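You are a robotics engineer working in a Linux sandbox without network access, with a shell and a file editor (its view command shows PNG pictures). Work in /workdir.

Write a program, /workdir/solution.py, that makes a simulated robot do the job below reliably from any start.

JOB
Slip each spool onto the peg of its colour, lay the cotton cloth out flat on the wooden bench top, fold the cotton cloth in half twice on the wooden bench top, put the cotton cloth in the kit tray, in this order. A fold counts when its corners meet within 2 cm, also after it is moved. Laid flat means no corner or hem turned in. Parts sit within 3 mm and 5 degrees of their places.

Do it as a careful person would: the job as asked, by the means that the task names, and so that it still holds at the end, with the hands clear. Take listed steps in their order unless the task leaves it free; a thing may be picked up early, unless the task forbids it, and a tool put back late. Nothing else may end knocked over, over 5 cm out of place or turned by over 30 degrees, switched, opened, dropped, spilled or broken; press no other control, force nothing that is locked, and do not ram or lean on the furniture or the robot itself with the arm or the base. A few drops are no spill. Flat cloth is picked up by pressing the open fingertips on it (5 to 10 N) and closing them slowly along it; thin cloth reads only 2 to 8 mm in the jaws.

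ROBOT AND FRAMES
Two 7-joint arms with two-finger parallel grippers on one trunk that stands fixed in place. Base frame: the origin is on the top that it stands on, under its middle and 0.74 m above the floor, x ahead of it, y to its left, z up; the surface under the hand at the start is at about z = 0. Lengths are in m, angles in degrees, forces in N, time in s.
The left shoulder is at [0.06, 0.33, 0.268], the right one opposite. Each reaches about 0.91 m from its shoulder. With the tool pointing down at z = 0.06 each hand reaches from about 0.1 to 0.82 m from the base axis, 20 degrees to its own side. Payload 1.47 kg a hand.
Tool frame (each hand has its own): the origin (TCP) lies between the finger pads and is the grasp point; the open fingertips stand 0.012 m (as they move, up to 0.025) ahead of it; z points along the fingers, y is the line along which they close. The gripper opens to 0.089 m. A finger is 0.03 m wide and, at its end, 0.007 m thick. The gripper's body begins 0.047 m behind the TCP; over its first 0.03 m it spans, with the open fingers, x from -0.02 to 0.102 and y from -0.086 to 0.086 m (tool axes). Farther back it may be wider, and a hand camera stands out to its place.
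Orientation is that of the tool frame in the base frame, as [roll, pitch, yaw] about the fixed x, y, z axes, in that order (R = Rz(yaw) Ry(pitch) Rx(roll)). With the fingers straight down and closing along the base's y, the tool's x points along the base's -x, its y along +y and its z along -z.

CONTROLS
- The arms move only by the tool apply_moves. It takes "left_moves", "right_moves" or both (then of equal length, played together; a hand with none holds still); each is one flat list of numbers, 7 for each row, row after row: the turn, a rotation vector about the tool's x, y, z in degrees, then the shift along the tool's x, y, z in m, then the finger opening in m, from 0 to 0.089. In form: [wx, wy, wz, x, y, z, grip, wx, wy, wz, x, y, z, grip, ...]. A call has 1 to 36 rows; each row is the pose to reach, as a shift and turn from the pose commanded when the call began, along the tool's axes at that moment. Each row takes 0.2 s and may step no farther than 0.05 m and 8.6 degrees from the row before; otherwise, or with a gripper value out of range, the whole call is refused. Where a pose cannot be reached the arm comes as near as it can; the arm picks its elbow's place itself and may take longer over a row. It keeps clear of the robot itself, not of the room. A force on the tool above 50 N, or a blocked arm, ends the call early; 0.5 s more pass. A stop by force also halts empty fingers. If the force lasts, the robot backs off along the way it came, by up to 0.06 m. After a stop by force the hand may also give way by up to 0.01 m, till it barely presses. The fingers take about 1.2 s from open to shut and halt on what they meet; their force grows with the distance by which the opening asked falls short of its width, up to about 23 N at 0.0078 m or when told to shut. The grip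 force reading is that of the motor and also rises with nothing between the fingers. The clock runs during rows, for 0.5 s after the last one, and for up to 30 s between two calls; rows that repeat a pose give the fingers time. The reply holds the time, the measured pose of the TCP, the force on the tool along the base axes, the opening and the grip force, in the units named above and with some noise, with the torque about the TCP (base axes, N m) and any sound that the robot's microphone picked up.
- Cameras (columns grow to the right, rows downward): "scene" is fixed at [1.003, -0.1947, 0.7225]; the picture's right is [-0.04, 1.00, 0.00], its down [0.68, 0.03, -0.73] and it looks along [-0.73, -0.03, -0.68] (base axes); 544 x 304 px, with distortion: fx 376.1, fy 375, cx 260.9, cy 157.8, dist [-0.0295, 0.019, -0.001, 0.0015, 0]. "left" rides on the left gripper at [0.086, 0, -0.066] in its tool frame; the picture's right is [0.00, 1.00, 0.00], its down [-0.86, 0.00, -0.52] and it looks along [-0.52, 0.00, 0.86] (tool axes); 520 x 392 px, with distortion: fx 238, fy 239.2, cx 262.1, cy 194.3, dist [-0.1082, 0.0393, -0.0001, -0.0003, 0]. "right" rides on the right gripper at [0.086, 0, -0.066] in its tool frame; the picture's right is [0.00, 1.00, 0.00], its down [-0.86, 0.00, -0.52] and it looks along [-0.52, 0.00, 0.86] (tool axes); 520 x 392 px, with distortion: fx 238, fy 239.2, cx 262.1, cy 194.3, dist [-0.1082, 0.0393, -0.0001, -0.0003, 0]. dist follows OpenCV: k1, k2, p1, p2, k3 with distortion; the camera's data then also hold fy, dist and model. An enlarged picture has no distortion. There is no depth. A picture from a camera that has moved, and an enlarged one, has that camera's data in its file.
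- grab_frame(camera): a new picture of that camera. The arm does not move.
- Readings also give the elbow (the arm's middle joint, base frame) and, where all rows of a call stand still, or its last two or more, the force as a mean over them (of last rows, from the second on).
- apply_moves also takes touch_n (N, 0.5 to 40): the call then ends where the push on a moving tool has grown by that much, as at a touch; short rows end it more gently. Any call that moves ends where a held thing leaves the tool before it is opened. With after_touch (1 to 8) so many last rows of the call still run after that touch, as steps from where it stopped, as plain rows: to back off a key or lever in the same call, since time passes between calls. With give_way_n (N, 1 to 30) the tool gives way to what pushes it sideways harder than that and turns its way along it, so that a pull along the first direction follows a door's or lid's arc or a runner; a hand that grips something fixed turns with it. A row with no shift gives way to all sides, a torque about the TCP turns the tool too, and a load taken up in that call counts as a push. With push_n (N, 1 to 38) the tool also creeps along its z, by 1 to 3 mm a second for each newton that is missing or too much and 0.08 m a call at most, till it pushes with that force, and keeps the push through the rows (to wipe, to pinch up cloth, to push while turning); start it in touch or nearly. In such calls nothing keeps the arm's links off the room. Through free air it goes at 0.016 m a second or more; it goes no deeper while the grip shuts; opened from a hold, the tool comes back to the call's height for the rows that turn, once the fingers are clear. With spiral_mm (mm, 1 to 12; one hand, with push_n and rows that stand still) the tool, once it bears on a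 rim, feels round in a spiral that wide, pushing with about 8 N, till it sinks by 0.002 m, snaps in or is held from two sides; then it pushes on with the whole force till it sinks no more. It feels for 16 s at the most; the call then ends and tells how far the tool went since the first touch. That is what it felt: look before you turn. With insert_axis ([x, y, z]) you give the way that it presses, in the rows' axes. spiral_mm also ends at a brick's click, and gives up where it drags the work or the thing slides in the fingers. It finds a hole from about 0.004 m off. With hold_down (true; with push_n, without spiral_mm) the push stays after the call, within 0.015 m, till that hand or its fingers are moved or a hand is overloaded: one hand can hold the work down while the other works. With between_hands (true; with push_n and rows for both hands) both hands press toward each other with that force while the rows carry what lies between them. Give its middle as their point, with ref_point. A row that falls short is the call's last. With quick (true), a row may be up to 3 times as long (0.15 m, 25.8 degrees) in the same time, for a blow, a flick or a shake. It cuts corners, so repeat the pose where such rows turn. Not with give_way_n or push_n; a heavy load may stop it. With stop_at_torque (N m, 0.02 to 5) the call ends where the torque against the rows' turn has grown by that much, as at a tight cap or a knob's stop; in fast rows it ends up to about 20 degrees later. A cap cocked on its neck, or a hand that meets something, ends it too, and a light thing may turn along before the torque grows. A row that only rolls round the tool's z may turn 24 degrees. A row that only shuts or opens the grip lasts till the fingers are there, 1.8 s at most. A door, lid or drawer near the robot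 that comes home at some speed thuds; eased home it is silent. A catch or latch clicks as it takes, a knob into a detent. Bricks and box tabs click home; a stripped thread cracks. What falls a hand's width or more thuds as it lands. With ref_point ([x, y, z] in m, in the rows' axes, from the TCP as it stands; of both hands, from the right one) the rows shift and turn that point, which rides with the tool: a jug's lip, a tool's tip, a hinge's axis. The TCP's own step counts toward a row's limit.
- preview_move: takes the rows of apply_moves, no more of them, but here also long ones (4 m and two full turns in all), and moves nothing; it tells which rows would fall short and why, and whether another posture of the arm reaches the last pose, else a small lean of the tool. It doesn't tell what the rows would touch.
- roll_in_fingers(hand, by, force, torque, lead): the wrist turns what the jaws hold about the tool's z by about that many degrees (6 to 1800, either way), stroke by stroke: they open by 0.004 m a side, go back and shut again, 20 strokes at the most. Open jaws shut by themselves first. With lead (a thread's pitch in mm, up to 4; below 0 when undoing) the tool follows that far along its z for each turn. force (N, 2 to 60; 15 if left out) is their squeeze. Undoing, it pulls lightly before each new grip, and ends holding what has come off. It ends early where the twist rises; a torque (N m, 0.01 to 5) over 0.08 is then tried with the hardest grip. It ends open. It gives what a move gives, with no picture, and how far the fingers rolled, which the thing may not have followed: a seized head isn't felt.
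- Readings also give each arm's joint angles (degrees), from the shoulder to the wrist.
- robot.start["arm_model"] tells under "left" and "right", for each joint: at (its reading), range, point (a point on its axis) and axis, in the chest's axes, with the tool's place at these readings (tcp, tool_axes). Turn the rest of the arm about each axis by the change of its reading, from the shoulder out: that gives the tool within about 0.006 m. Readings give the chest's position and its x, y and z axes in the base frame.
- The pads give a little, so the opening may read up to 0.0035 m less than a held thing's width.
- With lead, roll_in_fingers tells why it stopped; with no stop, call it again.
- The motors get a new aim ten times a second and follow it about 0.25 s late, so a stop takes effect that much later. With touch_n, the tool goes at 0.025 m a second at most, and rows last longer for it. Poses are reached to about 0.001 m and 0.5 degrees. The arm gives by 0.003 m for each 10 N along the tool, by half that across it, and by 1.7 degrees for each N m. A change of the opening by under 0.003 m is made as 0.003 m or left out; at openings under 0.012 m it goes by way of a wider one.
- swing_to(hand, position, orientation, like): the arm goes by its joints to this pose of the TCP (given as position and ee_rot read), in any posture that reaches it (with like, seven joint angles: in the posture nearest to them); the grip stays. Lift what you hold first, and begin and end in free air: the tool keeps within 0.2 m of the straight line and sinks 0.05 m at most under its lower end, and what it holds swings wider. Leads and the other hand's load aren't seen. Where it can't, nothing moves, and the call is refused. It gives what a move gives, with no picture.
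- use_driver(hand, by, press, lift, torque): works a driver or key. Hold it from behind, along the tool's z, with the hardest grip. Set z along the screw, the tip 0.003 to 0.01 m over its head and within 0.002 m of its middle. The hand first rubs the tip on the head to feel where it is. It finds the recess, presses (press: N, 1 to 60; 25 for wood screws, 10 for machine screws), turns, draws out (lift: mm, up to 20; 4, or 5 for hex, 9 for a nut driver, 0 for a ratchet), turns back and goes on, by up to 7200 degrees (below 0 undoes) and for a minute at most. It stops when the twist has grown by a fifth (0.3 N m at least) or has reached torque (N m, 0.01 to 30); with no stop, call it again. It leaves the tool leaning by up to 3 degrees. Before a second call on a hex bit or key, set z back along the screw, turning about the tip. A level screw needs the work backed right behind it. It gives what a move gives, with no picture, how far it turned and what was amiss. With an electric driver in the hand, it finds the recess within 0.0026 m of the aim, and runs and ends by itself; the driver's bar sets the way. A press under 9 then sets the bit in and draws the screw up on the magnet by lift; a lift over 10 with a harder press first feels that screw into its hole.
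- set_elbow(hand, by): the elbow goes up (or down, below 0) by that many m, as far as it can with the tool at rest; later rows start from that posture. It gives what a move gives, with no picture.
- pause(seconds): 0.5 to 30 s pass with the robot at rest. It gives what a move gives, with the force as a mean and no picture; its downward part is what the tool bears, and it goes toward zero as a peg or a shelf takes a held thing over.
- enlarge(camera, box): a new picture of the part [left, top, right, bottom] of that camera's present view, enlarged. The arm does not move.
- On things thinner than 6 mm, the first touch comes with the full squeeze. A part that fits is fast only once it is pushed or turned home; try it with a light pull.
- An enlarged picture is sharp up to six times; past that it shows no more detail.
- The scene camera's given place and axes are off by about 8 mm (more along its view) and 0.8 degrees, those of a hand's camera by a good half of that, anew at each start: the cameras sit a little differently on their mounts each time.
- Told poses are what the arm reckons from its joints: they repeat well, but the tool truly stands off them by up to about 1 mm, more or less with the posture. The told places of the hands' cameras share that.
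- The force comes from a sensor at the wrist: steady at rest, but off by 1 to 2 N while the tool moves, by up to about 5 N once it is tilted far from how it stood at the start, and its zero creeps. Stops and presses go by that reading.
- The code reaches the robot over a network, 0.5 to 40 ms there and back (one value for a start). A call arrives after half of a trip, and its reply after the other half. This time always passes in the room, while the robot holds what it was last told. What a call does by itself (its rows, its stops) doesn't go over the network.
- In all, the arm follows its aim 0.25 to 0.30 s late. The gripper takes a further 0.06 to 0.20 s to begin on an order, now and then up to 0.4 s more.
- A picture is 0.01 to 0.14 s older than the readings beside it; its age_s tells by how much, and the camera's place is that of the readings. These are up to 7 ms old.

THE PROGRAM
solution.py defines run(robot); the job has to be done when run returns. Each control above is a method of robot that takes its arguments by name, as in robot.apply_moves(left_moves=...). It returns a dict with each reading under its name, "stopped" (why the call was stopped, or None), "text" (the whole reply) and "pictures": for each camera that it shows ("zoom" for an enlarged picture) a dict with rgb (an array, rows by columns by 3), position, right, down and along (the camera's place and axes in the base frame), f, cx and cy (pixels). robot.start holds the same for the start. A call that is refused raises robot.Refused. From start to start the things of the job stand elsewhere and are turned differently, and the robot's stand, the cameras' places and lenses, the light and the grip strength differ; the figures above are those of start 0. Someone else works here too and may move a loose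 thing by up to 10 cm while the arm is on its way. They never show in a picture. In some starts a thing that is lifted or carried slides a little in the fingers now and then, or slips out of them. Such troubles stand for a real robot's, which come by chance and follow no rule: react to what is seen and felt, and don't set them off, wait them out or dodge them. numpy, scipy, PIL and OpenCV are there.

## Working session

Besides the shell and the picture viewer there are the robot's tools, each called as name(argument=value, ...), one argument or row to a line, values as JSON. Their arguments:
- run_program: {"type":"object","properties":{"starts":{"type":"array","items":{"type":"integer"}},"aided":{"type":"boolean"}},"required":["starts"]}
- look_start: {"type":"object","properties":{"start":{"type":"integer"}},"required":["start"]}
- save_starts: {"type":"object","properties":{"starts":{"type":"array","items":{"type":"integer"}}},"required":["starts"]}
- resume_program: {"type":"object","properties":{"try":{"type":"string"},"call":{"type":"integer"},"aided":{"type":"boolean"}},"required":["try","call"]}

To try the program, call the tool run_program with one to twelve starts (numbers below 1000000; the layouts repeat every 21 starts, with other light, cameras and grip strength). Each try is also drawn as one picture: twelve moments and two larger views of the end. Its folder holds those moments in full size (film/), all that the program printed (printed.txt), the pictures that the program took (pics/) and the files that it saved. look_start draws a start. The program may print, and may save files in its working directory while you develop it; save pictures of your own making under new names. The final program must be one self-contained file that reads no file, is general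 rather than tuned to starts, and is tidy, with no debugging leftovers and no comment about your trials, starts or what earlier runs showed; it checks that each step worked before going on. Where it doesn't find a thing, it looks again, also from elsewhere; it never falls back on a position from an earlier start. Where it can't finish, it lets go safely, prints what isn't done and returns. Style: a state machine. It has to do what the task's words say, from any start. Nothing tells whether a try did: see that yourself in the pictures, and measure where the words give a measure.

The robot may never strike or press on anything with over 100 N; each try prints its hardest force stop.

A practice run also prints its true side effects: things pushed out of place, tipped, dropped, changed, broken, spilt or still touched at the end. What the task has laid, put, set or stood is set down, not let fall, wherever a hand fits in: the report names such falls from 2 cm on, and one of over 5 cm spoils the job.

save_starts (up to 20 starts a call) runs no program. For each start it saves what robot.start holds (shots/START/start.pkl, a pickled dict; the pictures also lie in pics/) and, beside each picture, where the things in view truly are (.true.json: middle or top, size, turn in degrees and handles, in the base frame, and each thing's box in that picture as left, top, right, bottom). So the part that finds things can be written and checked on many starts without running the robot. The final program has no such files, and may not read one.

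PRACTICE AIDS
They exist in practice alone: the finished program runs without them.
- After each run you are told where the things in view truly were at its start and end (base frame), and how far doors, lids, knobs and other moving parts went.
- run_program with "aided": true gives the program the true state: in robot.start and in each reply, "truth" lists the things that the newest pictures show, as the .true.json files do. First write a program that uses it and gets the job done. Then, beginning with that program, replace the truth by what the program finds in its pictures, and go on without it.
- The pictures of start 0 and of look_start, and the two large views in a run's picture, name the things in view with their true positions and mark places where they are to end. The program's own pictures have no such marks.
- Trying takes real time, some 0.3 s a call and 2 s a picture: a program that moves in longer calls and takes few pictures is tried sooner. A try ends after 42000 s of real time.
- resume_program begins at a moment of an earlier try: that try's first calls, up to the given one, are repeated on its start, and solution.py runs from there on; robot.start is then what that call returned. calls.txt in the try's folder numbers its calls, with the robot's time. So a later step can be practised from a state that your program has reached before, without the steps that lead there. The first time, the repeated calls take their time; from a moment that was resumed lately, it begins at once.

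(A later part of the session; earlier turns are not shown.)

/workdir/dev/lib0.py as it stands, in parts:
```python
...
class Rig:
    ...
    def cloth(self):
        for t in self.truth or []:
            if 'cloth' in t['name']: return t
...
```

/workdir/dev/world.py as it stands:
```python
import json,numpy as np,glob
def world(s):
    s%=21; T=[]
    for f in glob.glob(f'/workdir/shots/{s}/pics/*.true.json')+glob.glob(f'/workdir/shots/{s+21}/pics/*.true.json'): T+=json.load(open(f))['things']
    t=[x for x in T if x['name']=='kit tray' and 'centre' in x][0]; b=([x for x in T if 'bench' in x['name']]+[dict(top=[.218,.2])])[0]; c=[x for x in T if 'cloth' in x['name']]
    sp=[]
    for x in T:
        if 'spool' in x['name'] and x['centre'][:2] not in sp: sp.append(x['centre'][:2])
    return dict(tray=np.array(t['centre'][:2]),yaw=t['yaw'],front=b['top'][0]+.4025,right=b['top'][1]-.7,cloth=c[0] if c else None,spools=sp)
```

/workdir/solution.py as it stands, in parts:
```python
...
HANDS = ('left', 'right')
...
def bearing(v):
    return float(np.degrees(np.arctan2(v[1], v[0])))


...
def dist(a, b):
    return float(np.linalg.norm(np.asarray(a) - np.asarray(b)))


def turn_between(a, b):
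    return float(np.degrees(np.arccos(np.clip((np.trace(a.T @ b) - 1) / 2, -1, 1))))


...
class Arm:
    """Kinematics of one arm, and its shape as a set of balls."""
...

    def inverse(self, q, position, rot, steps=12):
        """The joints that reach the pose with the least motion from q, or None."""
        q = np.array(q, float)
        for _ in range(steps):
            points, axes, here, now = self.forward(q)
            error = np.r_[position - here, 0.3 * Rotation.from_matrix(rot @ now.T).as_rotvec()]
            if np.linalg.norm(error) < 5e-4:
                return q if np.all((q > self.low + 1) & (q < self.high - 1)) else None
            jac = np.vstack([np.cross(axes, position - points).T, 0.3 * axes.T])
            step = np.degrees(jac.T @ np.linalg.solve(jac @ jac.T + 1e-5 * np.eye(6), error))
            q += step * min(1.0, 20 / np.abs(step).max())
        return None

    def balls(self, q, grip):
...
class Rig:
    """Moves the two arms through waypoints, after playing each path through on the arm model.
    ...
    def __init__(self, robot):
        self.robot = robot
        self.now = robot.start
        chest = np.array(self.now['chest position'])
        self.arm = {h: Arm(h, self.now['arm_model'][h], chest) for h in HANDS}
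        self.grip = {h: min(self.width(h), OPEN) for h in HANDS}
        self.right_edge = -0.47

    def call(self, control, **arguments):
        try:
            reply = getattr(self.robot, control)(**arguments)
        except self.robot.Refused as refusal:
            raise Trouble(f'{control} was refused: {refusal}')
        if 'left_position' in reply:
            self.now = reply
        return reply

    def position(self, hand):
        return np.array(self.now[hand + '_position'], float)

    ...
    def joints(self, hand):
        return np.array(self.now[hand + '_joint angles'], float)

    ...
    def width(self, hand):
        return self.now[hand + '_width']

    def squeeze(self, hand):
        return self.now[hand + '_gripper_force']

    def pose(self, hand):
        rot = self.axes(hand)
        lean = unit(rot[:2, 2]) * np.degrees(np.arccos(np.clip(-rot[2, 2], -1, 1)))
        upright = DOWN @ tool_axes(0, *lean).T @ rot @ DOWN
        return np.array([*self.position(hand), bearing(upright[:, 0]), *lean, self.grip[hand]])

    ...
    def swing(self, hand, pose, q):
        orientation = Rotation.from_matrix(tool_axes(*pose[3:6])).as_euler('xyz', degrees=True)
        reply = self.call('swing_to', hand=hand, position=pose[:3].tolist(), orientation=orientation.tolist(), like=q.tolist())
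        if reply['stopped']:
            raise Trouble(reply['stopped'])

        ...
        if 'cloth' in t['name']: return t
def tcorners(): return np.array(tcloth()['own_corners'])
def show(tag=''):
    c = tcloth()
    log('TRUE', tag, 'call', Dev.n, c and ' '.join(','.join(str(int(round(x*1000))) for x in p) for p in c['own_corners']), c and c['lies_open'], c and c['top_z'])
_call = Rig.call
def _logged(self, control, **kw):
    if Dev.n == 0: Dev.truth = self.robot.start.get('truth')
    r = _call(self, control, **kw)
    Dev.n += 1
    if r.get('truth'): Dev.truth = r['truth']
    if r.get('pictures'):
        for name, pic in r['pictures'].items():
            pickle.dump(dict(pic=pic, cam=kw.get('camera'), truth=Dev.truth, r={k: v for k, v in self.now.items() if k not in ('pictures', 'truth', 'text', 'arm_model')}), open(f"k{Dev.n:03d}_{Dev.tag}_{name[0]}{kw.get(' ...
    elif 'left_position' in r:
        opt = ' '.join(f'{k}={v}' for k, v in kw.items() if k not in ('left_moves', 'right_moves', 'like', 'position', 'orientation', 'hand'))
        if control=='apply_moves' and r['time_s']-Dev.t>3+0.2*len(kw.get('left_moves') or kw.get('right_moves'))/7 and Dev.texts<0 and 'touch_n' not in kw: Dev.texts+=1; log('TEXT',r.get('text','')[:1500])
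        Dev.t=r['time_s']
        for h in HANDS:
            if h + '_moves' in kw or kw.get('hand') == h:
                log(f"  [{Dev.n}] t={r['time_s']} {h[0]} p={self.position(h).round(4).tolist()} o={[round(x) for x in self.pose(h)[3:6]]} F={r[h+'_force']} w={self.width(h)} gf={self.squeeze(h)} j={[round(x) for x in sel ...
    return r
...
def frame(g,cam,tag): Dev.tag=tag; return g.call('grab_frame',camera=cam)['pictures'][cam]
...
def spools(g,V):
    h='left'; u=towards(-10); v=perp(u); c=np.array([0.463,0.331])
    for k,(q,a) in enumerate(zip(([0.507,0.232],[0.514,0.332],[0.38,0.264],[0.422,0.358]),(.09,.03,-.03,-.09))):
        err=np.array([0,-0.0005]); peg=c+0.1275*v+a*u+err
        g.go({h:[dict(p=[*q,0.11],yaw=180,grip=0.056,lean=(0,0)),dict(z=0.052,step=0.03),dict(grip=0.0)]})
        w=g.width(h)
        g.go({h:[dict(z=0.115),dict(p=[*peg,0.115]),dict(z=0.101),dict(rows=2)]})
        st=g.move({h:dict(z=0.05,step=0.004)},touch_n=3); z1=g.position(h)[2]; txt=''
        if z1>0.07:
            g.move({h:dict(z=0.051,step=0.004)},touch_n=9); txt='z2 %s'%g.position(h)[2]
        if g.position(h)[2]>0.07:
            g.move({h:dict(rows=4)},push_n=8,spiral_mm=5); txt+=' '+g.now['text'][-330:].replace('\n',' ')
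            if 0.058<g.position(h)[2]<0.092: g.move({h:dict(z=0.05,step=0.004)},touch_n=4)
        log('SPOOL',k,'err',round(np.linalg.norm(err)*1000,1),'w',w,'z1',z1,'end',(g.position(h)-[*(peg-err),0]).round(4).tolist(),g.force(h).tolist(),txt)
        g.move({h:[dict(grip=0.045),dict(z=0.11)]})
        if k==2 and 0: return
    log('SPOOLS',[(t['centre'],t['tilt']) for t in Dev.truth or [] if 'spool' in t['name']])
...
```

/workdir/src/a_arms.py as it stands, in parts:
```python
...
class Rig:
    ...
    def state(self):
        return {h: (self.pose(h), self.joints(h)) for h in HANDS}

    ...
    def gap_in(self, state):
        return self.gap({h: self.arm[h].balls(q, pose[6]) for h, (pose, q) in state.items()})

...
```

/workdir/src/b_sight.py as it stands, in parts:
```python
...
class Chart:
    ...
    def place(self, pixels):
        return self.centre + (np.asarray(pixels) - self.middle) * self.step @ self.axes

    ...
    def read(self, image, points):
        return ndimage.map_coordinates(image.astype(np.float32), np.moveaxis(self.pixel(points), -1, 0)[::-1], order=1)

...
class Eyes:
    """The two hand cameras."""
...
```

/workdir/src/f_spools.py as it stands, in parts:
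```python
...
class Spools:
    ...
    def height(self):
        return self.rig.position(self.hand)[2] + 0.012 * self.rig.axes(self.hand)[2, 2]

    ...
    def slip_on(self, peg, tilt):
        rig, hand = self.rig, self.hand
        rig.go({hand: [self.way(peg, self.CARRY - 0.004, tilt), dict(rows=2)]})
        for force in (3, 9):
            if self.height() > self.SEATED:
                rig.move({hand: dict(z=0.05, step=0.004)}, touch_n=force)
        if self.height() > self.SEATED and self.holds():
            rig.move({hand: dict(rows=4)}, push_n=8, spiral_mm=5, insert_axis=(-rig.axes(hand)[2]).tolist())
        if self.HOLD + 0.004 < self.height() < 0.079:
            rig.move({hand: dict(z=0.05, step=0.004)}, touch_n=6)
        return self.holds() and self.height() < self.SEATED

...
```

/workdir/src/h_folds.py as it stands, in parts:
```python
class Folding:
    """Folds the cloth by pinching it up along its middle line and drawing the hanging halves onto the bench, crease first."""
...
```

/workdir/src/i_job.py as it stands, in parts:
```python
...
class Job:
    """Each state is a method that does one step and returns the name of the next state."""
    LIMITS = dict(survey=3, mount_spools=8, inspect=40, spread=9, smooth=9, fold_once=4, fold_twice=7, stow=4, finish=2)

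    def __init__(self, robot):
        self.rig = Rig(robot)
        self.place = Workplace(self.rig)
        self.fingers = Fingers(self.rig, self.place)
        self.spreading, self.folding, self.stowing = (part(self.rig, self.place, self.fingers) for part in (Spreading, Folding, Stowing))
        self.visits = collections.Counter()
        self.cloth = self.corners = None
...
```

```bash
cd /workdir; cp dev/hooks.py dev/hooks_old.py; cp dev/fake.py dev/fake_old.py
cat > dev/hooks.py <<'E'


# ---- development hooks (not part of the final program)
import os, pickle, time, traceback
START = int(os.getcwd().split('start')[-1].split('_')[0])
_LOG = open('log.txt', 'w')
def log(*a): print(*a, file=_LOG, flush=True)
def print(*a, **k):
    import builtins
    builtins.print(*a, **(k or dict(file=_LOG, flush=True)))
def mm(x): return np.round(np.asarray(x, float) * 1000).astype(int).tolist()
class Dev: t = 0; n = 0; truth = None; t0 = time.time(); tag = ''; job = None; why = None; cloth = None
def tcloth(): return Dev.cloth
def tspread():
    c = np.array(Dev.cloth['own_corners']); d = sorted(dist(a, b) for i, a in enumerate(c) for b in c[:i]); return mm([d[1], d[-1]])
def show(tag=''):
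    c = tcloth()
    if c: log('TRUE', tag, 'call', Dev.n, mm(c['own_corners']), 'open', c['lies_open'], 'top', c['top_z'], 'spread', tspread())
_call = Rig.call
def _logged(self, control, **kw):
    r = _call(self, control, **kw)
    Dev.n += 1
    if r.get('truth'):
        Dev.truth = r['truth']; Dev.cloth = next((t for t in Dev.truth if 'cloth' in t['name'] and 'own_corners' in t), Dev.cloth)
    if 'left_position' in r and not r.get('pictures'):
        opt = ' '.join(f'{k}={v}' for k, v in kw.items() if k not in ('left_moves', 'right_moves', 'like', 'position', 'orientation', 'hand', 'insert_axis'))
        Dev.t = r['time_s']
        for h in HANDS:
            if h + '_moves' in kw or kw.get('hand') == h:
                log(f"  [{Dev.n}] t={r['time_s']} {h[0]}{' swing' * (control == 'swing_to')} p={self.position(h).round(4).tolist()} o={[round(x) for x in self.pose(h)[3:6]]} F={r[h+'_force']} w={self.width(h)} gf={self.squeeze(h)} j={[round(x) for x in self.joints(h)]} {opt} {'STOP '+r['stopped'][:110] if r['stopped'] else ''}")
        if 'spiral_mm' in kw: log('   TEXT', r.get('text', '')[-300:].replace('\n', ' '))
    return r
Rig.call = _logged
_view = Eyes._view
def _view2(self, hand, picture):
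    v = _view(self, hand, picture)
    if type(self.rig.robot).__name__ != 'Fake' or os.environ.get('KEEP'):
        pickle.dump(dict(pic=picture, cam=hand, truth=Dev.truth, wood=v.wood, fix=self.fix[hand], r={k: x for k, x in self.rig.now.items() if k not in ('pictures', 'truth', 'text', 'arm_model')}), open(f"k{Dev.n:03d}_{Dev.tag}_{hand}.pkl", 'wb'))
    return v
Eyes._view = _view2
_inv, _gap = Arm.inverse, Rig.gap
def _inv2(self, q, position, rot, steps=12):
    r = _inv(self, q, position, rot, steps)
    if r is None: Dev.why = ('IK', self.hand, np.round(position, 3).tolist(), np.round(rot[:, 2], 2).tolist(), np.round(q).tolist())
    return r
def _gap2(self, balls):
    v = _gap(self, balls)
    if v < 0:
        R = Arm.RADII; D = np.linalg.norm(balls['left'][:, None] - balls['right'], axis=2) - R[:, None] - R
        Dev.why = ('gap', round(v, 3), 'arms', round(D.min(), 3), [int(i) for i in np.unravel_index(D.argmin(), D.shape)], 'wall', [round((b[:, 0] - R).min() - Rig.REAR_LIMIT, 3) for b in balls.values()], [b[-1].round(2).tolist() for b in balls.values()])
    return v
Arm.inverse, Rig.gap = _inv2, _gap2
def _state(name):
    f = getattr(Job, name)
    def g(self):
        Dev.job = self; Dev.tag = name + (str(self.folds) if name == 'inspect' else ''); c0 = time.process_time()
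        log('STATE', name, 't', Dev.t, 'real', round(time.time() - Dev.t0))
        if name in globals().get('STOP_AT', ()): return None
        try:
            r = f(self)
        except Trouble as e:
            log('TROUBLE', e, [f'{x.name}:{x.lineno}' for x in traceback.extract_tb(e.__traceback__)[1:]], Dev.why); show('trouble'); raise
        except Exception:
            log('CRASH', traceback.format_exc()); raise
        if name == 'survey':
            p = self.place; log('SURVEY', 'front', mm(p.front), 'right', mm(self.rig.right_edge), 'tray', mm(p.tray.centre), 'cloth', mm(p.cloth_at), {h: (mm(x[:3]), np.degrees(x[3:]).round(2).tolist()) for h, x in p.eyes.fix.items()})
        if name == 'mount_spools': log('SPOOLS', [(mm(t['centre']), t['tilt']) for t in Dev.truth or [] if 'spool' in t['name']], 'filled', self.place.tray.filled, 'pegs', mm(list(self.place.tray.pegs.values())))
        if name == 'inspect':
            c = self.cloth; fr = c.frame()
            log('SEEN', Dev.tag, 'area', round(c.area / SIZE ** 2, 3), 'cut', int(c.cut.sum()), fr and ('corners', mm(fr[0]), 'sides', mm(np.linalg.norm(fr[0] - np.roll(fr[0], 1, 0), axis=1)), 'gaps', mm(fr[1])), '->', r); show(Dev.tag)
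        if time.process_time() - c0 > 5: log('  cpu', round(time.process_time() - c0))
        return r
    setattr(Job, name, g)
for _n in Job.LIMITS: _state(_n)
def _trace(cls, name, say):
    f = getattr(cls, name)
    def g(self, *a, **k):
        try: r = f(self, *a, **k)
        except Trouble: log(name.upper(), 'failed', say(self, None, *a, **k)); raise
        log(name.upper(), say(self, r, *a, **k)); return r
    setattr(cls, name, g)
_w = lambda s: [(s.rig.width(h), s.rig.squeeze(h)) for h in HANDS]
_trace(Fingers, 'pinch', lambda s, r, ways, d: ({h: (mm(w['tip'][:2]), round(w['yaw']), np.round(w['lean']).tolist()) for h, w in ways.items()}, _w(s)))
_trace(Spreading, 'lay_by', lambda s, r, a, b: (r, mm(a.place), round(a.clean, 2), mm(b.place), round(b.clean, 2), r and (mm(s.place.cloth_at), round(bearing(s.lead)))))
_trace(Spreading, 'draw', lambda s, r, c, f, t: (r, mm(c.place), round(c.clean, 2), mm(t)))
_trace(Spreading, 'smooth', lambda s, r, c: r)
_trace(Folding, 'first', lambda s, r, *a: (mm(s.place.cloth_at), s.lead is not None and round(bearing(s.lead)), s.crest and round(s.crest * 1000, 1)))
_trace(Folding, 'gather', lambda s, r, ways: ({h: np.round(np.array(w['tip'][:2]) * 1000, 1).tolist() for h, w in ways.items()}, _w(s)))
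_trace(Folding, 'second', lambda s, r, *a: (mm(s.place.cloth_at), round(bearing(s.lead)), s.middle_corner is not None and round(bearing(s.middle_corner))))
_trace(Stowing, 'stow', lambda s, r, *a: (r is not None and round(bearing(r)), mm(s.place.tray.bay), round(bearing(s.place.tray.along))))
_trace(Spools, 'slip_on', lambda s, r, peg, tilt: (r, np.round(peg * 1000, 1).tolist(), tilt, round(s.height(), 4)))
E
cat > dev/fake.py <<'E'
# kinematic stand-in for the robot with a crude renderer and a scripted cloth, to catch errors offline
import pickle,numpy as np,json,glob,os,sys,cv2
from scipy.spatial.transform import Rotation
from world import world
WOOD=np.array([205.,171,140]); HANDS=('left','right')
def tinted(t,g): return WOOD*g*np.exp([t[0],0,t[1]])
def tw(a): return np.array([np.cos(np.radians(a)),np.sin(np.radians(a))])
def perp(v): return np.array([-v[1],v[0]])
def unit(v): return v/np.linalg.norm(v)
class Fake:
    class Refused(Exception): pass
    def __init__(s,n,ns):
        s.start=pickle.load(open(f'/workdir/shots/{n}/start.pkl','rb')); s.ns=ns; s.w=w=world(n); s.rng=np.random.default_rng(n)
        s.r=dict(s.start); s.r['pictures']={}
        s.arm={h:ns['Arm'](h,s.start['arm_model'][h],np.array(s.start['chest position'])) for h in HANDS}
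        t=cv2.GaussianBlur(s.rng.normal(size=(1200,1200)).astype(np.float32),(0,0),2.0); s.tex=1+0.035*t/t.std()
        u=tw(w['yaw']); v=perp(u); s.cols=list(ns['COLOURS'].values())
        s.pegs=[w['tray']+0.1275*v+a*u for a in (.09,.03,-.03,-.09)]
        sp=[]
        for p in w['spools']:
            if all(np.linalg.norm(np.subtract(p,q))>0.02 for q in sp): sp.append(np.array(p))
        s.spools=sp; s.held={h:None for h in HANDS}; s.lays=0; s.closed={}
        c=np.array(w['cloth']['own_corners'])[:,:2]; s.hem(c[2],c[3],0.13); s.log=[]
    def hem(s,a,b,depth):
        e=unit(b-a); n=perp(e); s.poly=np.array([a,b,b+n*0.06,(a+b)/2+n*depth*0.8,a+n*0.06]); s.origin=(a+b)/2; s.e=e
    def rect(s,c,t,L,W,e,origin):
        p=perp(t); s.poly=np.array([c+t*L/2*i+p*W/2*j for i,j in ((1,-1),(1,1),(-1,1),(-1,-1))]); s.e=e; s.origin=origin
    def R(s,h): return Rotation.from_euler('xyz',s.r[h+'_ee_rot'],degrees=True).as_matrix()
    def P(s,h): return np.array(s.r[h+'_position'])
    def _set(s,h,p,R,q):
        s.r[h+'_position']=list(p); s.r[h+'_ee_rot']=list(Rotation.from_matrix(R).as_euler('xyz',degrees=True)); s.r[h+'_joint angles']=list(q)
    def swing_to(s,hand,position,orientation,like):
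        s._set(hand,position,Rotation.from_euler('xyz',orientation,degrees=True).as_matrix(),like); s.r['time_s']=round(s.r['time_s']+3.5,1); return dict(s.r)
    def apply_moves(s,left_moves=None,right_moves=None,**o):
        tag=s.ns['Dev'].tag; before={h:(s.P(h),s.R(h)) for h in HANDS}; released=[]
        if left_moves and right_moves: assert len(left_moves)==len(right_moves)
        for h,m in (('left',left_moves),('right',right_moves)):
            if m is None: continue
            m=np.array(m).reshape(-1,7); p0=s.P(h); R0=s.R(h); q=np.array(s.r[h+'_joint angles']); pp,Rp=p0,R0; assert len(m)<=36
            if tag=='spread' and h=='left' and o.get('touch_n',9)<2: m=m.copy(); d=np.linalg.norm(p0-s.P('right')); m[:,3:6]*=(0.329-d)/(0.345-d)
            for row in m:
                p=p0+R0@row[3:6]; R=R0@Rotation.from_rotvec(row[:3],degrees=True).as_matrix()
                assert np.linalg.norm(p-pp)<=0.05 and s.ns['turn_between'](R,Rp)<=8.6,('row too long',np.linalg.norm(p-pp),s.ns['turn_between'](R,Rp))
                q2=s.arm[h].inverse(q,p,R,30); q=q if q2 is None else q2; pp,Rp=p,R
            s._set(h,p,R,q); g=m[-1,6]; pad=(p+0.012*R[:,2])
            if g==0 and s.held[h] is None:
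                k=[i for i,x in enumerate(s.spools) if np.linalg.norm(x-pad[:2])<0.01]
                s.held[h]=k[0] if k and tag=='mount_spools' else 'cloth'; s.closed[h]=pad[:2]
            elif g>0.01 and s.held[h] is not None:
                if s.held[h]=='cloth': released.append(h)
                else: s.spools[s.held[h]]=(before[h][0]+0.012*before[h][1][:,2])[:2]
                s.held[h]=None
            s.r[h+'_width']=g if s.held[h] is None else 0.004 if s.held[h]=='cloth' else 0.033; s.r[h+'_gripper_force']=22 if g==0 else 0
            if tag=='smooth' and 'push_n' in o and h=='left': c,t=s.flat; s.rect(c,t,0.355,0.355,perp(t),c)
        if released:
            mid=np.mean([before[h][0][:2] for h in released],axis=0); lean=unit(sum(before[h][1][:2,2] for h in released)+1e-9)
            e=unit(before['left'][0][:2]-before['right'][0][:2]); t=perp(e)*np.sign(perp(e)@lean)
            if tag=='spread' and len(released)==2:
                s.lays+=1; c=mid-0.1*t; s.flat=c,t; s.rect(c-0.018*t,t,0.319,0.355,e,c)
                if s.lays<int(os.environ.get('LAYS',1)): p=s.poly; s.poly=np.array([p[0],p[1]-0.06*perp(t),p[1]-0.06*t,p[2],p[3]])
            elif tag=='spread':
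                a,b=s.poly[:2].copy(); d=mid-s.closed[released[0]]; near=np.linalg.norm(a-s.closed[released[0]])<np.linalg.norm(b-s.closed[released[0]])
                if near: a=a+d; b=a+unit(b-a)*min(np.linalg.norm(b-a),0.28)
                else: b=b+d; a=b+unit(a-b)*min(np.linalg.norm(b-a),0.28)
                s.hem(a,b,0.16)
            elif tag=='fold_once': t=-t; c=mid-0.088*t; s.rect(c,t,0.177,0.355,e*np.sign(s.e@(s.closed['left']-s.closed['right'])),c)
            elif tag=='fold_twice':
                t=-perp(e)*np.sign(perp(e)@sum(before[h][1][:2,2] for h in released)); c=mid-0.082*t; s.rect(c,t,0.177,0.177,t,c)
            elif tag=='stow':
                d=s.ns['Dev'].job.place.tray.bay; t=tw(s.w['yaw']); s.rect(d,t,0.177,0.177,t,d)
        s.r['time_s']=round(s.r['time_s']+0.5+0.2*(len(left_moves or right_moves)//7),1); return dict(s.r)
    def pause(s,seconds): return dict(s.r)
    def camera(s,h):
        R=s.R(h); return dict(position=s.P(h)+R@[0.086,0,-0.066],right=R@[0,1,0.],down=R@[-0.8562,0,-0.5167],along=R@[-0.5167,0,0.8562],f=238.,cx=262.1,cy=194.3)
    def render(s,c):
        X,Y=np.meshgrid((np.arange(520)-c['cx'])/c['f'],(np.arange(392)-c['cy'])/c['f']); ray=X[...,None]*c['right']+Y[...,None]*c['down']+c['along']
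        k=-1/np.minimum(ray[...,2:],-1e-3); at=lambda z:c['position'][:2]+ray[...,:2]*k*(c['position'][2]-z)
        p=at(0); on=(p[...,0]<s.w['front'])&(p[...,1]>s.w['right']); q=np.where(on[...,None],p,at(-0.74)); q=((q+1.2)/0.002).astype(np.float32)
        im=cv2.remap(s.tex,q[...,0],q[...,1],cv2.INTER_LINEAR,borderMode=cv2.BORDER_WRAP)[...,None]*WOOD
        def disc(x,r,z,col):
            d=at(z)-x; im[d[...,0]**2+d[...,1]**2<r*r]=col
        for x,col in zip(s.pegs,s.cols): disc(x,0.021,0.007,tinted(col,0.5))
        p=at(0.003); inside=np.zeros(p.shape[:2],bool)
        for a,b in zip(s.poly,np.roll(s.poly,-1,0)):
            inside^=((a[1]>p[...,1])!=(b[1]>p[...,1]))&(p[...,0]<(b[0]-a[0])*(p[...,1]-a[1])/(b[1]-a[1]+1e-12)+a[0])
        white=np.cos(2*np.pi*((p-s.origin)@s.e-0.0045)/0.0236)>0.75
        im[inside]=tinted((-0.45,0.65),0.55); im[inside&white]=tinted((-0.2,0.25),1.1)
        for i,x in enumerate(s.spools):
            if i in s.held.values(): continue
            for z in (0.008,0.016,0.024,0.032,0.04): disc(x,0.015,z,tinted(s.cols[i],0.5))
            disc(x,0.017,0.048,tinted((-0.1,0.02),1.2)); disc(x,0.005,0.048,WOOD*0.3)
        return dict(c,rgb=np.clip(cv2.GaussianBlur(im,(0,0),0.6)-4,0,255).astype(np.uint8))
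    def grab_frame(s,camera): return dict(stopped=None,pictures={camera:s.render(s.camera(camera))})
    def enlarge(s,camera,box):
        c=s.camera(camera); k=520/(box[2]-box[0])/1.07; assert min(box)>=0 and box[2]<=520 and box[3]<=392
        c.update(f=238*k,cx=260+(c['cx']-(box[0]+box[2])/2)*k,cy=196+(c['cy']-(box[1]+box[3])/2)*k); return dict(stopped=None,pictures={'zoom':s.render(c)})
def load(n,path='/workdir/solution.py'):
    os.makedirs(f'/tmp/start{n}',exist_ok=True); os.chdir(f'/tmp/start{n}')
    ns={}; exec(compile(open(path).read(),path,'exec'),ns); return ns
E
cat > dev/dry.py <<'E'
import os; os.environ['OMP_NUM_THREADS']=os.environ['OPENBLAS_NUM_THREADS']='1'
import sys,time; sys.path.insert(0,'/workdir/dev')
from fake import *
cv2.setNumThreads(1)
n=int(sys.argv[1]); ns=load(n,'/workdir/dev/try.py'); f=Fake(n,ns); t=time.time(); ns['run'](f); L=open('log.txt').read().splitlines()
short={'survey':'V','mount_spools':'M','inspect':'.','spread':'S','smooth':'s','fold_once':'1','fold_twice':'2','stow':'T','finish':'F'}
print(n,''.join(short[l.split()[1]] if l.startswith('STATE') else '!' if l.startswith('TROUBLE') else 'd' if l.startswith('DRAW (True') else '' for l in L),'sim',f.r['time_s'],'cpu',round(time.time()-t),L[-1],*[l[:330] for l in L if l.startswith('TROUBLE')][:1])
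E
cat > dev/build.sh <<'E'
#!/bin/bash
# build.sh        -> dev/try.py (with hooks) ; build.sh dev -> solution.py with hooks ; build.sh final -> solution.py without
cd /workdir; cat src/*.py dev/hooks.py $2 > dev/try.py
[ "$1" = dev ] && cp dev/try.py solution.py
[ "$1" = final ] && cat src/*.py > solution.py
true
E
chmod +x dev/build.sh; dev/build.sh; nproc; python3 dev/dry.py 20; grep -v '^  \[' /tmp/start20/log.txt | cut -c1-400
```

```text
2
20 VMM.S.s.1.2!.2!.2!.S.s.1.2!.2!.2!.S.s.1.2!. sim 329.1 cpu 36 Not done: cloth folded twice, cloth in the tray TROUBLE no way to lay the second fold ['fold_twice:1620', 'g:1735', 'second:1417', 'second_station:1477'] ('gap', np.float64(-0.01), 'arms', np.float64(-0.01), [20, 20], 'wall', [np.float64(0.165), np.float64(0.132)], [[0.39, -0.03, 0.12], [0.34, -0.14, 0.12]])
STATE survey t 0 real 0
SURVEY front 611 right -505 tray [463, 331] cloth [278, -309] {'left': ([0, 0, 0], [0.0, 0.0, 0.0]), 'right': ([0, 0, 0], [0.0, -0.0, 0.0])}
  cpu 7
STATE mount_spools t 27.3 real 7
SLIP_ON (np.True_, [396.5, 472.2], 0, np.float64(0.038))
SLIP_ON (np.True_, [455.5, 461.8], 0, np.float64(0.038))
SLIP_ON (np.True_, [514.7, 451.4], 0, np.float64(0.038))
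SLIP_ON (np.True_, [573.8, 441.0], 0, np.float64(0.038))
SPOOLS [] filled [] pegs [[574, 441], [515, 451], [456, 462], [396, 472]]
STATE mount_spools t 88.2 real 10
SPOOLS [] filled ['purple', 'green', 'yellow', 'red'] pegs [[574, 441], [515, 451], [456, 462], [396, 472]]
STATE inspect t 90.1 real 11
SEEN inspect0 area 0.167 cut 0 ('corners', [[389, -386], [233, -181], [166, -233], [321, -438]], 'sides', [85, 258, 85, 257], 'gaps', [1, 1, 24, 24]) -> spread
STATE spread t 91.6 real 11
PINCH ({'left': ([217, -211], 127, [-0.0, 0.0]), 'right': ([356, -393], 487, [-0.0, 0.0])}, [(0.004, 22), (0.004, 22)])
LAY_BY (True, [389, -386], 0.99, [233, -181], 0.95, ([410, -50], 0))
STATE inspect t 115.2 real 12
SEEN inspect0 area 0.896 cut 0 ('corners', [[551, -227], [551, 127], [232, 127], [232, -227]], 'sides', [319, 354, 319, 354], 'gaps', [1, 1, 1, 1]) -> smooth
STATE smooth t 124.7 real 13
SMOOTH True
STATE inspect t 139.4 real 13
SEEN inspect0 area 0.994 cut 0 ('corners', [[587, -227], [587, 127], [234, 127], [234, -227]], 'sides', [353, 355, 353, 354], 'gaps', [1, 1, 1, 1]) -> fold_once
STATE fold_once t 145.4 real 13
PINCH ({'left': ([410, 111], 90, [0.0, 0.0]), 'right': ([410, -211], 270, [-0.0, -0.0])}, [(0.004, 22), (0.004, 22)])
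FIRST ([370, -80], 52, np.float64(4.7))
STATE inspect t 168.1 real 14
SEEN inspect1 area 0.498 cut 0 ('corners', [[456, -258], [565, -119], [285, 100], [176, -40]], 'sides', [355, 177, 355, 177], 'gaps', [2, 1, 1, 1]) -> fold_twice
STATE fold_twice t 171.0 real 14
SECOND failed ([371, -79], 52, False)
TROUBLE no way to lay the second fold ['fold_twice:1620', 'g:1735', 'second:1417', 'second_station:1477'] ('gap', np.float64(-0.01), 'arms', np.float64(-0.01), [20, 20], 'wall', [np.float64(0.165), np.float64(0.132)], [[0.39, -0.03, 0.12], [0.34, -0.14, 0.12]])
fold_twice: no way to lay the second fold
STATE inspect t 171.0 real 16
SEEN inspect1 area 0.498 cut 0 ('corners', [[456, -258], [565, -119], [285, 100], [176, -40]], 'sides', [355, 177, 355, 177], 'gaps', [1, 1, 1, 1]) -> fold_twice
STATE fold_twice t 171.0 real 17
SECOND failed ([371, -79], 52, False)
TROUBLE no way to lay the second fold ['fold_twice:1620', 'g:1735', 'second:1417', 'second_station:1477'] ('gap', np.float64(-0.01), 'arms', np.float64(-0.01), [20, 20], 'wall', [np.float64(0.165), np.float64(0.132)], [[0.39, -0.03, 0.12], [0.34, -0.14, 0.12]])
fold_twice: no way to lay the second fold
STATE inspect t 171.0 real 19
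SEEN inspect1 area 0.498 cut 0 ('corners', [[456, -258], [565, -119], [285, 100], [176, -40]], 'sides', [355, 177, 355, 177], 'gaps', [1, 1, 1, 1]) -> fold_twice
STATE fold_twice t 171.0 real 20
SECOND failed ([371, -79], 52, False)
TROUBLE no way to lay the second fold ['fold_twice:1620', 'g:1735', 'second:1417', 'second_station:1477'] ('gap', np.float64(-0.01), 'arms', np.float64(-0.01), [20, 20], 'wall', [np.float64(0.165), np.float64(0.132)], [[0.39, -0.03, 0.12], [0.34, -0.14, 0.12]])
fold_twice: no way to lay the second fold
STATE inspect t 171.0 real 21
SEEN inspect1 area 0.498 cut 0 ('corners', [[456, -258], [565, -119], [285, 100], [176, -40]], 'sides', [355, 177, 355, 177], 'gaps', [1, 1, 1, 1]) -> spread
STATE spread t 171.0 real 22
PINCH ({'left': ([206, -25], 142, [-0.0, 0.0]), 'right': ([463, -226], 142, [-0.0, 0.0])}, [(0.004, 22), (0.004, 22)])
LAY_BY (True, [176, -40], 0.95, [456, -258], 0.95, ([380, -50], 180))
STATE inspect t 194.0 real 22
SEEN inspect0 area 0.895 cut 0 ('corners', [[557, -227], [557, 127], [239, 127], [239, -227]], 'sides', [318, 354, 318, 355], 'gaps', [1, 1, 1, 1]) -> smooth
STATE smooth t 204.1 real 23
SMOOTH True
STATE inspect t 216.7 real 23
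SEEN inspect0 area 1.0 cut 0 ('corners', [[558, -227], [558, 127], [203, 127], [202, -227]], 'sides', [356, 354, 355, 355], 'gaps', [1, 1, 1, 1]) -> fold_once
STATE fold_once t 226.2 real 23
PINCH ({'left': ([380, 111], 90, [0.0, 0.0]), 'right': ([380, -211], 270, [-0.0, -0.0])}, [(0.004, 22), (0.004, 22)])
FIRST ([370, -80], 52, np.float64(-4.4))
STATE inspect t 248.9 real 24
SEEN inspect1 area 0.498 cut 0 ('corners', [[456, -258], [565, -119], [285, 100], [176, -40]], 'sides', [355, 177, 355, 177], 'gaps', [2, 1, 1, 1]) -> fold_twice
STATE fold_twice t 251.8 real 25
SECOND failed ([371, -79], 52, False)
TROUBLE no way to lay the second fold ['fold_twice:1620', 'g:1735', 'second:1417', 'second_station:1477'] ('gap', np.float64(-0.01), 'arms', np.float64(-0.01), [20, 20], 'wall', [np.float64(0.165), np.float64(0.132)], [[0.39, -0.03, 0.12], [0.34, -0.14, 0.12]])
fold_twice: no way to lay the second fold
STATE inspect t 251.8 real 26
SEEN inspect1 area 0.498 cut 0 ('corners', [[456, -258], [565, -119], [285, 100], [176, -40]], 'sides', [355, 177, 355, 177], 'gaps', [1, 1, 1, 1]) -> fold_twice
STATE fold_twice t 251.8 real 27
SECOND failed ([371, -79], 52, False)
TROUBLE no way to lay the second fold ['fold_twice:1620', 'g:1735', 'second:1417', 'second_station:1477'] ('gap', np.float64(-0.01), 'arms', np.float64(-0.01), [20, 20], 'wall', [np.float64(0.165), np.float64(0.132)], [[0.39, -0.03, 0.12], [0.34, -0.14, 0.12]])
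fold_twice: no way to lay the second fold
STATE inspect t 251.8 real 28
SEEN inspect1 area 0.498 cut 0 ('corners', [[456, -258], [565, -119], [285, 100], [176, -40]], 'sides', [355, 177, 355, 177], 'gaps', [2, 1, 1, 1]) -> fold_twice
STATE fold_twice t 251.8 real 29
SECOND failed ([371, -79], 52, False)
TROUBLE no way to lay the second fold ['fold_twice:1620', 'g:1735', 'second:1417', 'second_station:1477'] ('gap', np.float64(-0.01), 'arms', np.float64(-0.01), [20, 20], 'wall', [np.float64(0.165), np.float64(0.132)], [[0.39, -0.03, 0.12], [0.34, -0.14, 0.12]])
fold_twice: no way to lay the second fold
STATE inspect t 251.8 real 31
SEEN inspect1 area 0.498 cut 0 ('corners', [[456, -258], [565, -119], [285, 100], [176, -40]], 'sides', [355, 177, 355, 177], 'gaps', [2, 1, 1, 1]) -> spread
STATE spread t 251.8 real 31
PINCH ({'left': ([206, -25], 142, [-0.0, 0.0]), 'right': ([463, -226], 142, [-0.0, 0.0])}, [(0.004, 22), (0.004, 22)])
LAY_BY (True, [176, -40], 0.94, [456, -258], 0.95, ([380, -50], 180))
STATE inspect t 274.8 real 32
SEEN inspect0 area 0.895 cut 0 ('corners', [[557, -227], [557, 127], [239, 127], [239, -227]], 'sides', [318, 354, 318, 355], 'gaps', [1, 1, 1, 1]) -> smooth
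STATE smooth t 281.4 real 32
SMOOTH True
STATE inspect t 294.0 real 32
SEEN inspect0 area 1.0 cut 0 ('corners', [[558, -227], [558, 127], [203, 127], [202, -227]], 'sides', [356, 354, 355, 355], 'gaps', [1, 1, 1, 1]) -> fold_once
STATE fold_once t 303.5 real 33
PINCH ({'left': ([380, 111], 90, [0.0, 0.0]), 'right': ([380, -211], 270, [-0.0, -0.0])}, [(0.004, 22), (0.004, 22)])
FIRST ([370, -80], 52, np.float64(-4.4))
STATE inspect t 326.2 real 34
SEEN inspect1 area 0.498 cut 0 ('corners', [[456, -258], [565, -119], [285, 100], [176, -40]], 'sides', [355, 177, 355, 177], 'gaps', [2, 1, 1, 1]) -> fold_twice
STATE fold_twice t 329.1 real 34
SECOND failed ([371, -79], 52, False)
TROUBLE no way to lay the second fold ['fold_twice:1620', 'g:1735', 'second:1417', 'second_station:1477'] ('gap', np.float64(-0.01), 'arms', np.float64(-0.01), [20, 20], 'wall', [np.float64(0.165), np.float64(0.132)], [[0.39, -0.03, 0.12], [0.34, -0.14, 0.12]])
fold_twice: no way to lay the second fold
STATE inspect t 329.1 real 36
SEEN inspect1 area 0.498 cut 0 ('corners', [[456, -258], [565, -119], [285, 100], [176, -40]], 'sides', [355, 177, 355, 177], 'gaps', [1, 1, 1, 1]) -> fold_twice
Not done: cloth folded twice, cloth in the tray
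```

```bash
cd /workdir; cat > /tmp/dbg.py <<'E'

_ss=Folding.second_station
def _ss2(self,inner,ways,state):
    _can=self.rig.can
    def can(*st,state=None):
        Dev.why=None; r1=_can(st[0],state=state); w1=Dev.why; r=_can(*st,state=state); e=st[1]['left'][-1]
        log('CAN',bool(r1),bool(r),mm(e['p']),round(e['yaw']),Dev.why); return r
    self.rig.can=can; log('ST',inner,{h:(state[h][0].round(3).tolist(),state[h][1].round().tolist()) for h in HANDS},self.rig.gap_in(state))
    try: _ss(self,inner,ways,state)
    finally: raise SystemExit
Folding.second_station=_ss2
E
dev/build.sh x /tmp/dbg.py; python3 dev/dry.py 20; grep -E '^(ST |CAN)' /tmp/start20/log.txt | sed 's/np.float64//g' | cut -c1-300 | head -30
```

```text
ST left {'left': ([0.401, -0.041, 0.019, -128.022, -1.848, -2.363, 0.089], [49.0, 26.0, -2.0, 121.0, 7.0, 33.0, 93.0]), 'right': ([0.329, -0.132, 0.02, 51.978, 6.776, 8.665, 0.089], [49.0, 0.0, -8.0, 164.0, 27.0, 5.0, 142.0])} 0.01942651456766613
CAN False False [288, 62, 31] 200 ('gap', (-0.01), 'arms', (-0.01), [20, 20], 'wall', [(0.165), (0.132)], [[0.39, -0.03, 0.12], [0.34, -0.14, 0.12]])
CAN False False [318, 82, 31] 200 ('gap', (-0.01), 'arms', (-0.01), [20, 20], 'wall', [(0.165), (0.132)], [[0.39, -0.03, 0.12], [0.34, -0.14, 0.12]])
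CAN False False [292, 74, 31] 210 ('gap', (-0.01), 'arms', (-0.01), [20, 20], 'wall', [(0.165), (0.132)], [[0.39, -0.03, 0.12], [0.34, -0.14, 0.12]])
CAN False False [322, 94, 31] 210 ('gap', (-0.01), 'arms', (-0.01), [20, 20], 'wall', [(0.165), (0.132)], [[0.39, -0.03, 0.12], [0.34, -0.14, 0.12]])
CAN False False [262, 54, 31] 210 ('gap', (-0.01), 'arms', (-0.01), [20, 20], 'wall', [(0.165), (0.132)], [[0.39, -0.03, 0.12], [0.34, -0.14, 0.12]])
CAN False False [288, 102, 31] 200 ('gap', (-0.01), 'arms', (-0.01), [20, 20], 'wall', [(0.165), (0.132)], [[0.39, -0.03, 0.12], [0.34, -0.14, 0.12]])
CAN False False [324, 97, 31] 190 ('gap', (-0.01), 'arms', (-0.01), [20, 20], 'wall', [(0.165), (0.132)], [[0.39, -0.03, 0.12], [0.34, -0.14, 0.12]])
CAN False False [316, 102, 31] 220 ('gap', (-0.01), 'arms', (-0.01), [20, 20], 'wall', [(0.165), (0.132)], [[0.39, -0.03, 0.12], [0.34, -0.14, 0.12]])
CAN False False [344, 67, 31] 190 ('gap', (-0.01), 'arms', (-0.01), [20, 20], 'wall', [(0.165), (0.132)], [[0.39, -0.03, 0.12], [0.34, -0.14, 0.12]])
CAN False False [286, 82, 31] 220 ('gap', (-0.01), 'arms', (-0.01), [20, 20], 'wall', [(0.165), (0.132)], [[0.39, -0.03, 0.12], [0.34, -0.14, 0.12]])
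CAN False False [354, 117, 31] 190 ('gap', (-0.01), 'arms', (-0.01), [20, 20], 'wall', [(0.165), (0.132)], [[0.39, -0.03, 0.12], [0.34, -0.14, 0.12]])
CAN False False [370, 92, 31] 280 ('gap', (-0.01), 'arms', (-0.01), [20, 20], 'wall', [(0.165), (0.132)], [[0.39, -0.03, 0.12], [0.34, -0.14, 0.12]])
CAN False False [246, 52, 31] 220 ('gap', (-0.01), 'arms', (-0.01), [20, 20], 'wall', [(0.165), (0.132)], [[0.39, -0.03, 0.12], [0.34, -0.14, 0.12]])
CAN False False [390, 62, 31] 280 ('gap', (-0.01), 'arms', (-0.01), [20, 20], 'wall', [(0.165), (0.132)], [[0.39, -0.03, 0.12], [0.34, -0.14, 0.12]])
CAN False False [380, 78, 31] 270 ('gap', (-0.01), 'arms', (-0.01), [20, 20], 'wall', [(0.165), (0.132)], [[0.39, -0.03, 0.12], [0.34, -0.14, 0.12]])
CAN False False [380, 38, 31] 270 ('gap', (-0.01), 'arms', (-0.01), [20, 20], 'wall', [(0.165), (0.132)], [[0.39, -0.03, 0.12], [0.34, -0.14, 0.12]])
CAN False False [410, 92, 31] 280 ('gap', (-0.01), 'arms', (-0.01), [20, 20], 'wall', [(0.165), (0.132)], [[0.39, -0.03, 0.12], [0.34, -0.14, 0.12]])
CAN False False [409, 93, 31] 290 ('gap', (-0.01), 'arms', (-0.01), [20, 20], 'wall', [(0.165), (0.132)], [[0.39, -0.03, 0.12], [0.34, -0.14, 0.12]])
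CAN False False [310, 109, 31] 230 ('gap', (-0.01), 'arms', (-0.01), [20, 20], 'wall', [(0.165), (0.132)], [[0.39, -0.03, 0.12], [0.34, -0.14, 0.12]])
CAN False False [348, 130, 31] 180 ('gap', (-0.01), 'arms', (-0.01), [20, 20], 'wall', [(0.165), (0.132)], [[0.39, -0.03, 0.12], [0.34, -0.14, 0.12]])
CAN False False [449, 83, 31] 290 ('gap', (-0.01), 'arms', (-0.01), [20, 20], 'wall', [(0.165), (0.132)], [[0.39, -0.03, 0.12], [0.34, -0.14, 0.12]])
CAN False False [410, 58, 31] 270 ('gap', (-0.01), 'arms', (-0.01), [20, 20], 'wall', [(0.165), (0.132)], [[0.39, -0.03, 0.12], [0.34, -0.14, 0.12]])
CAN False False [280, 79, 31] 230 ('gap', (-0.01), 'arms', (-0.01), [20, 20], 'wall', [(0.165), (0.132)], [[0.39, -0.03, 0.12], [0.34, -0.14, 0.12]])
CAN False False [369, 103, 31] 290 ('gap', (-0.01), 'arms', (-0.01), [20, 20], 'wall', [(0.165), (0.132)], [[0.39, -0.03, 0.12], [0.34, -0.14, 0.12]])
CAN False False [475, 82, 31] 300 ('gap', (-0.01), 'arms', (-0.01), [20, 20], 'wall', [(0.165), (0.132)], [[0.39, -0.03, 0.12], [0.34, -0.14, 0.12]])
CAN False False [368, 100, 31] 180 ('gap', (-0.01), 'arms', (-0.01), [20, 20], 'wall', [(0.165), (0.132)], [[0.39, -0.03, 0.12], [0.34, -0.14, 0.12]])
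CAN False False [470, 89, 31] 310 ('gap', (-0.01), 'arms', (-0.01), [20, 20], 'wall', [(0.165), (0.132)], [[0.39, -0.03, 0.12], [0.34, -0.14, 0.12]])
CAN False False [250, 59, 31] 230 ('gap', (-0.01), 'arms', (-0.01), [20, 20], 'wall', [(0.165), (0.132)], [[0.39, -0.03, 0.12], [0.34, -0.14, 0.12]])
CAN False False [495, 52, 31] 300 ('gap', (-0.01), 'arms', (-0.01), [20, 20], 'wall', [(0.165), (0.132)], [[0.39, -0.03, 0.12], [0.34, -0.14, 0.12]])
```

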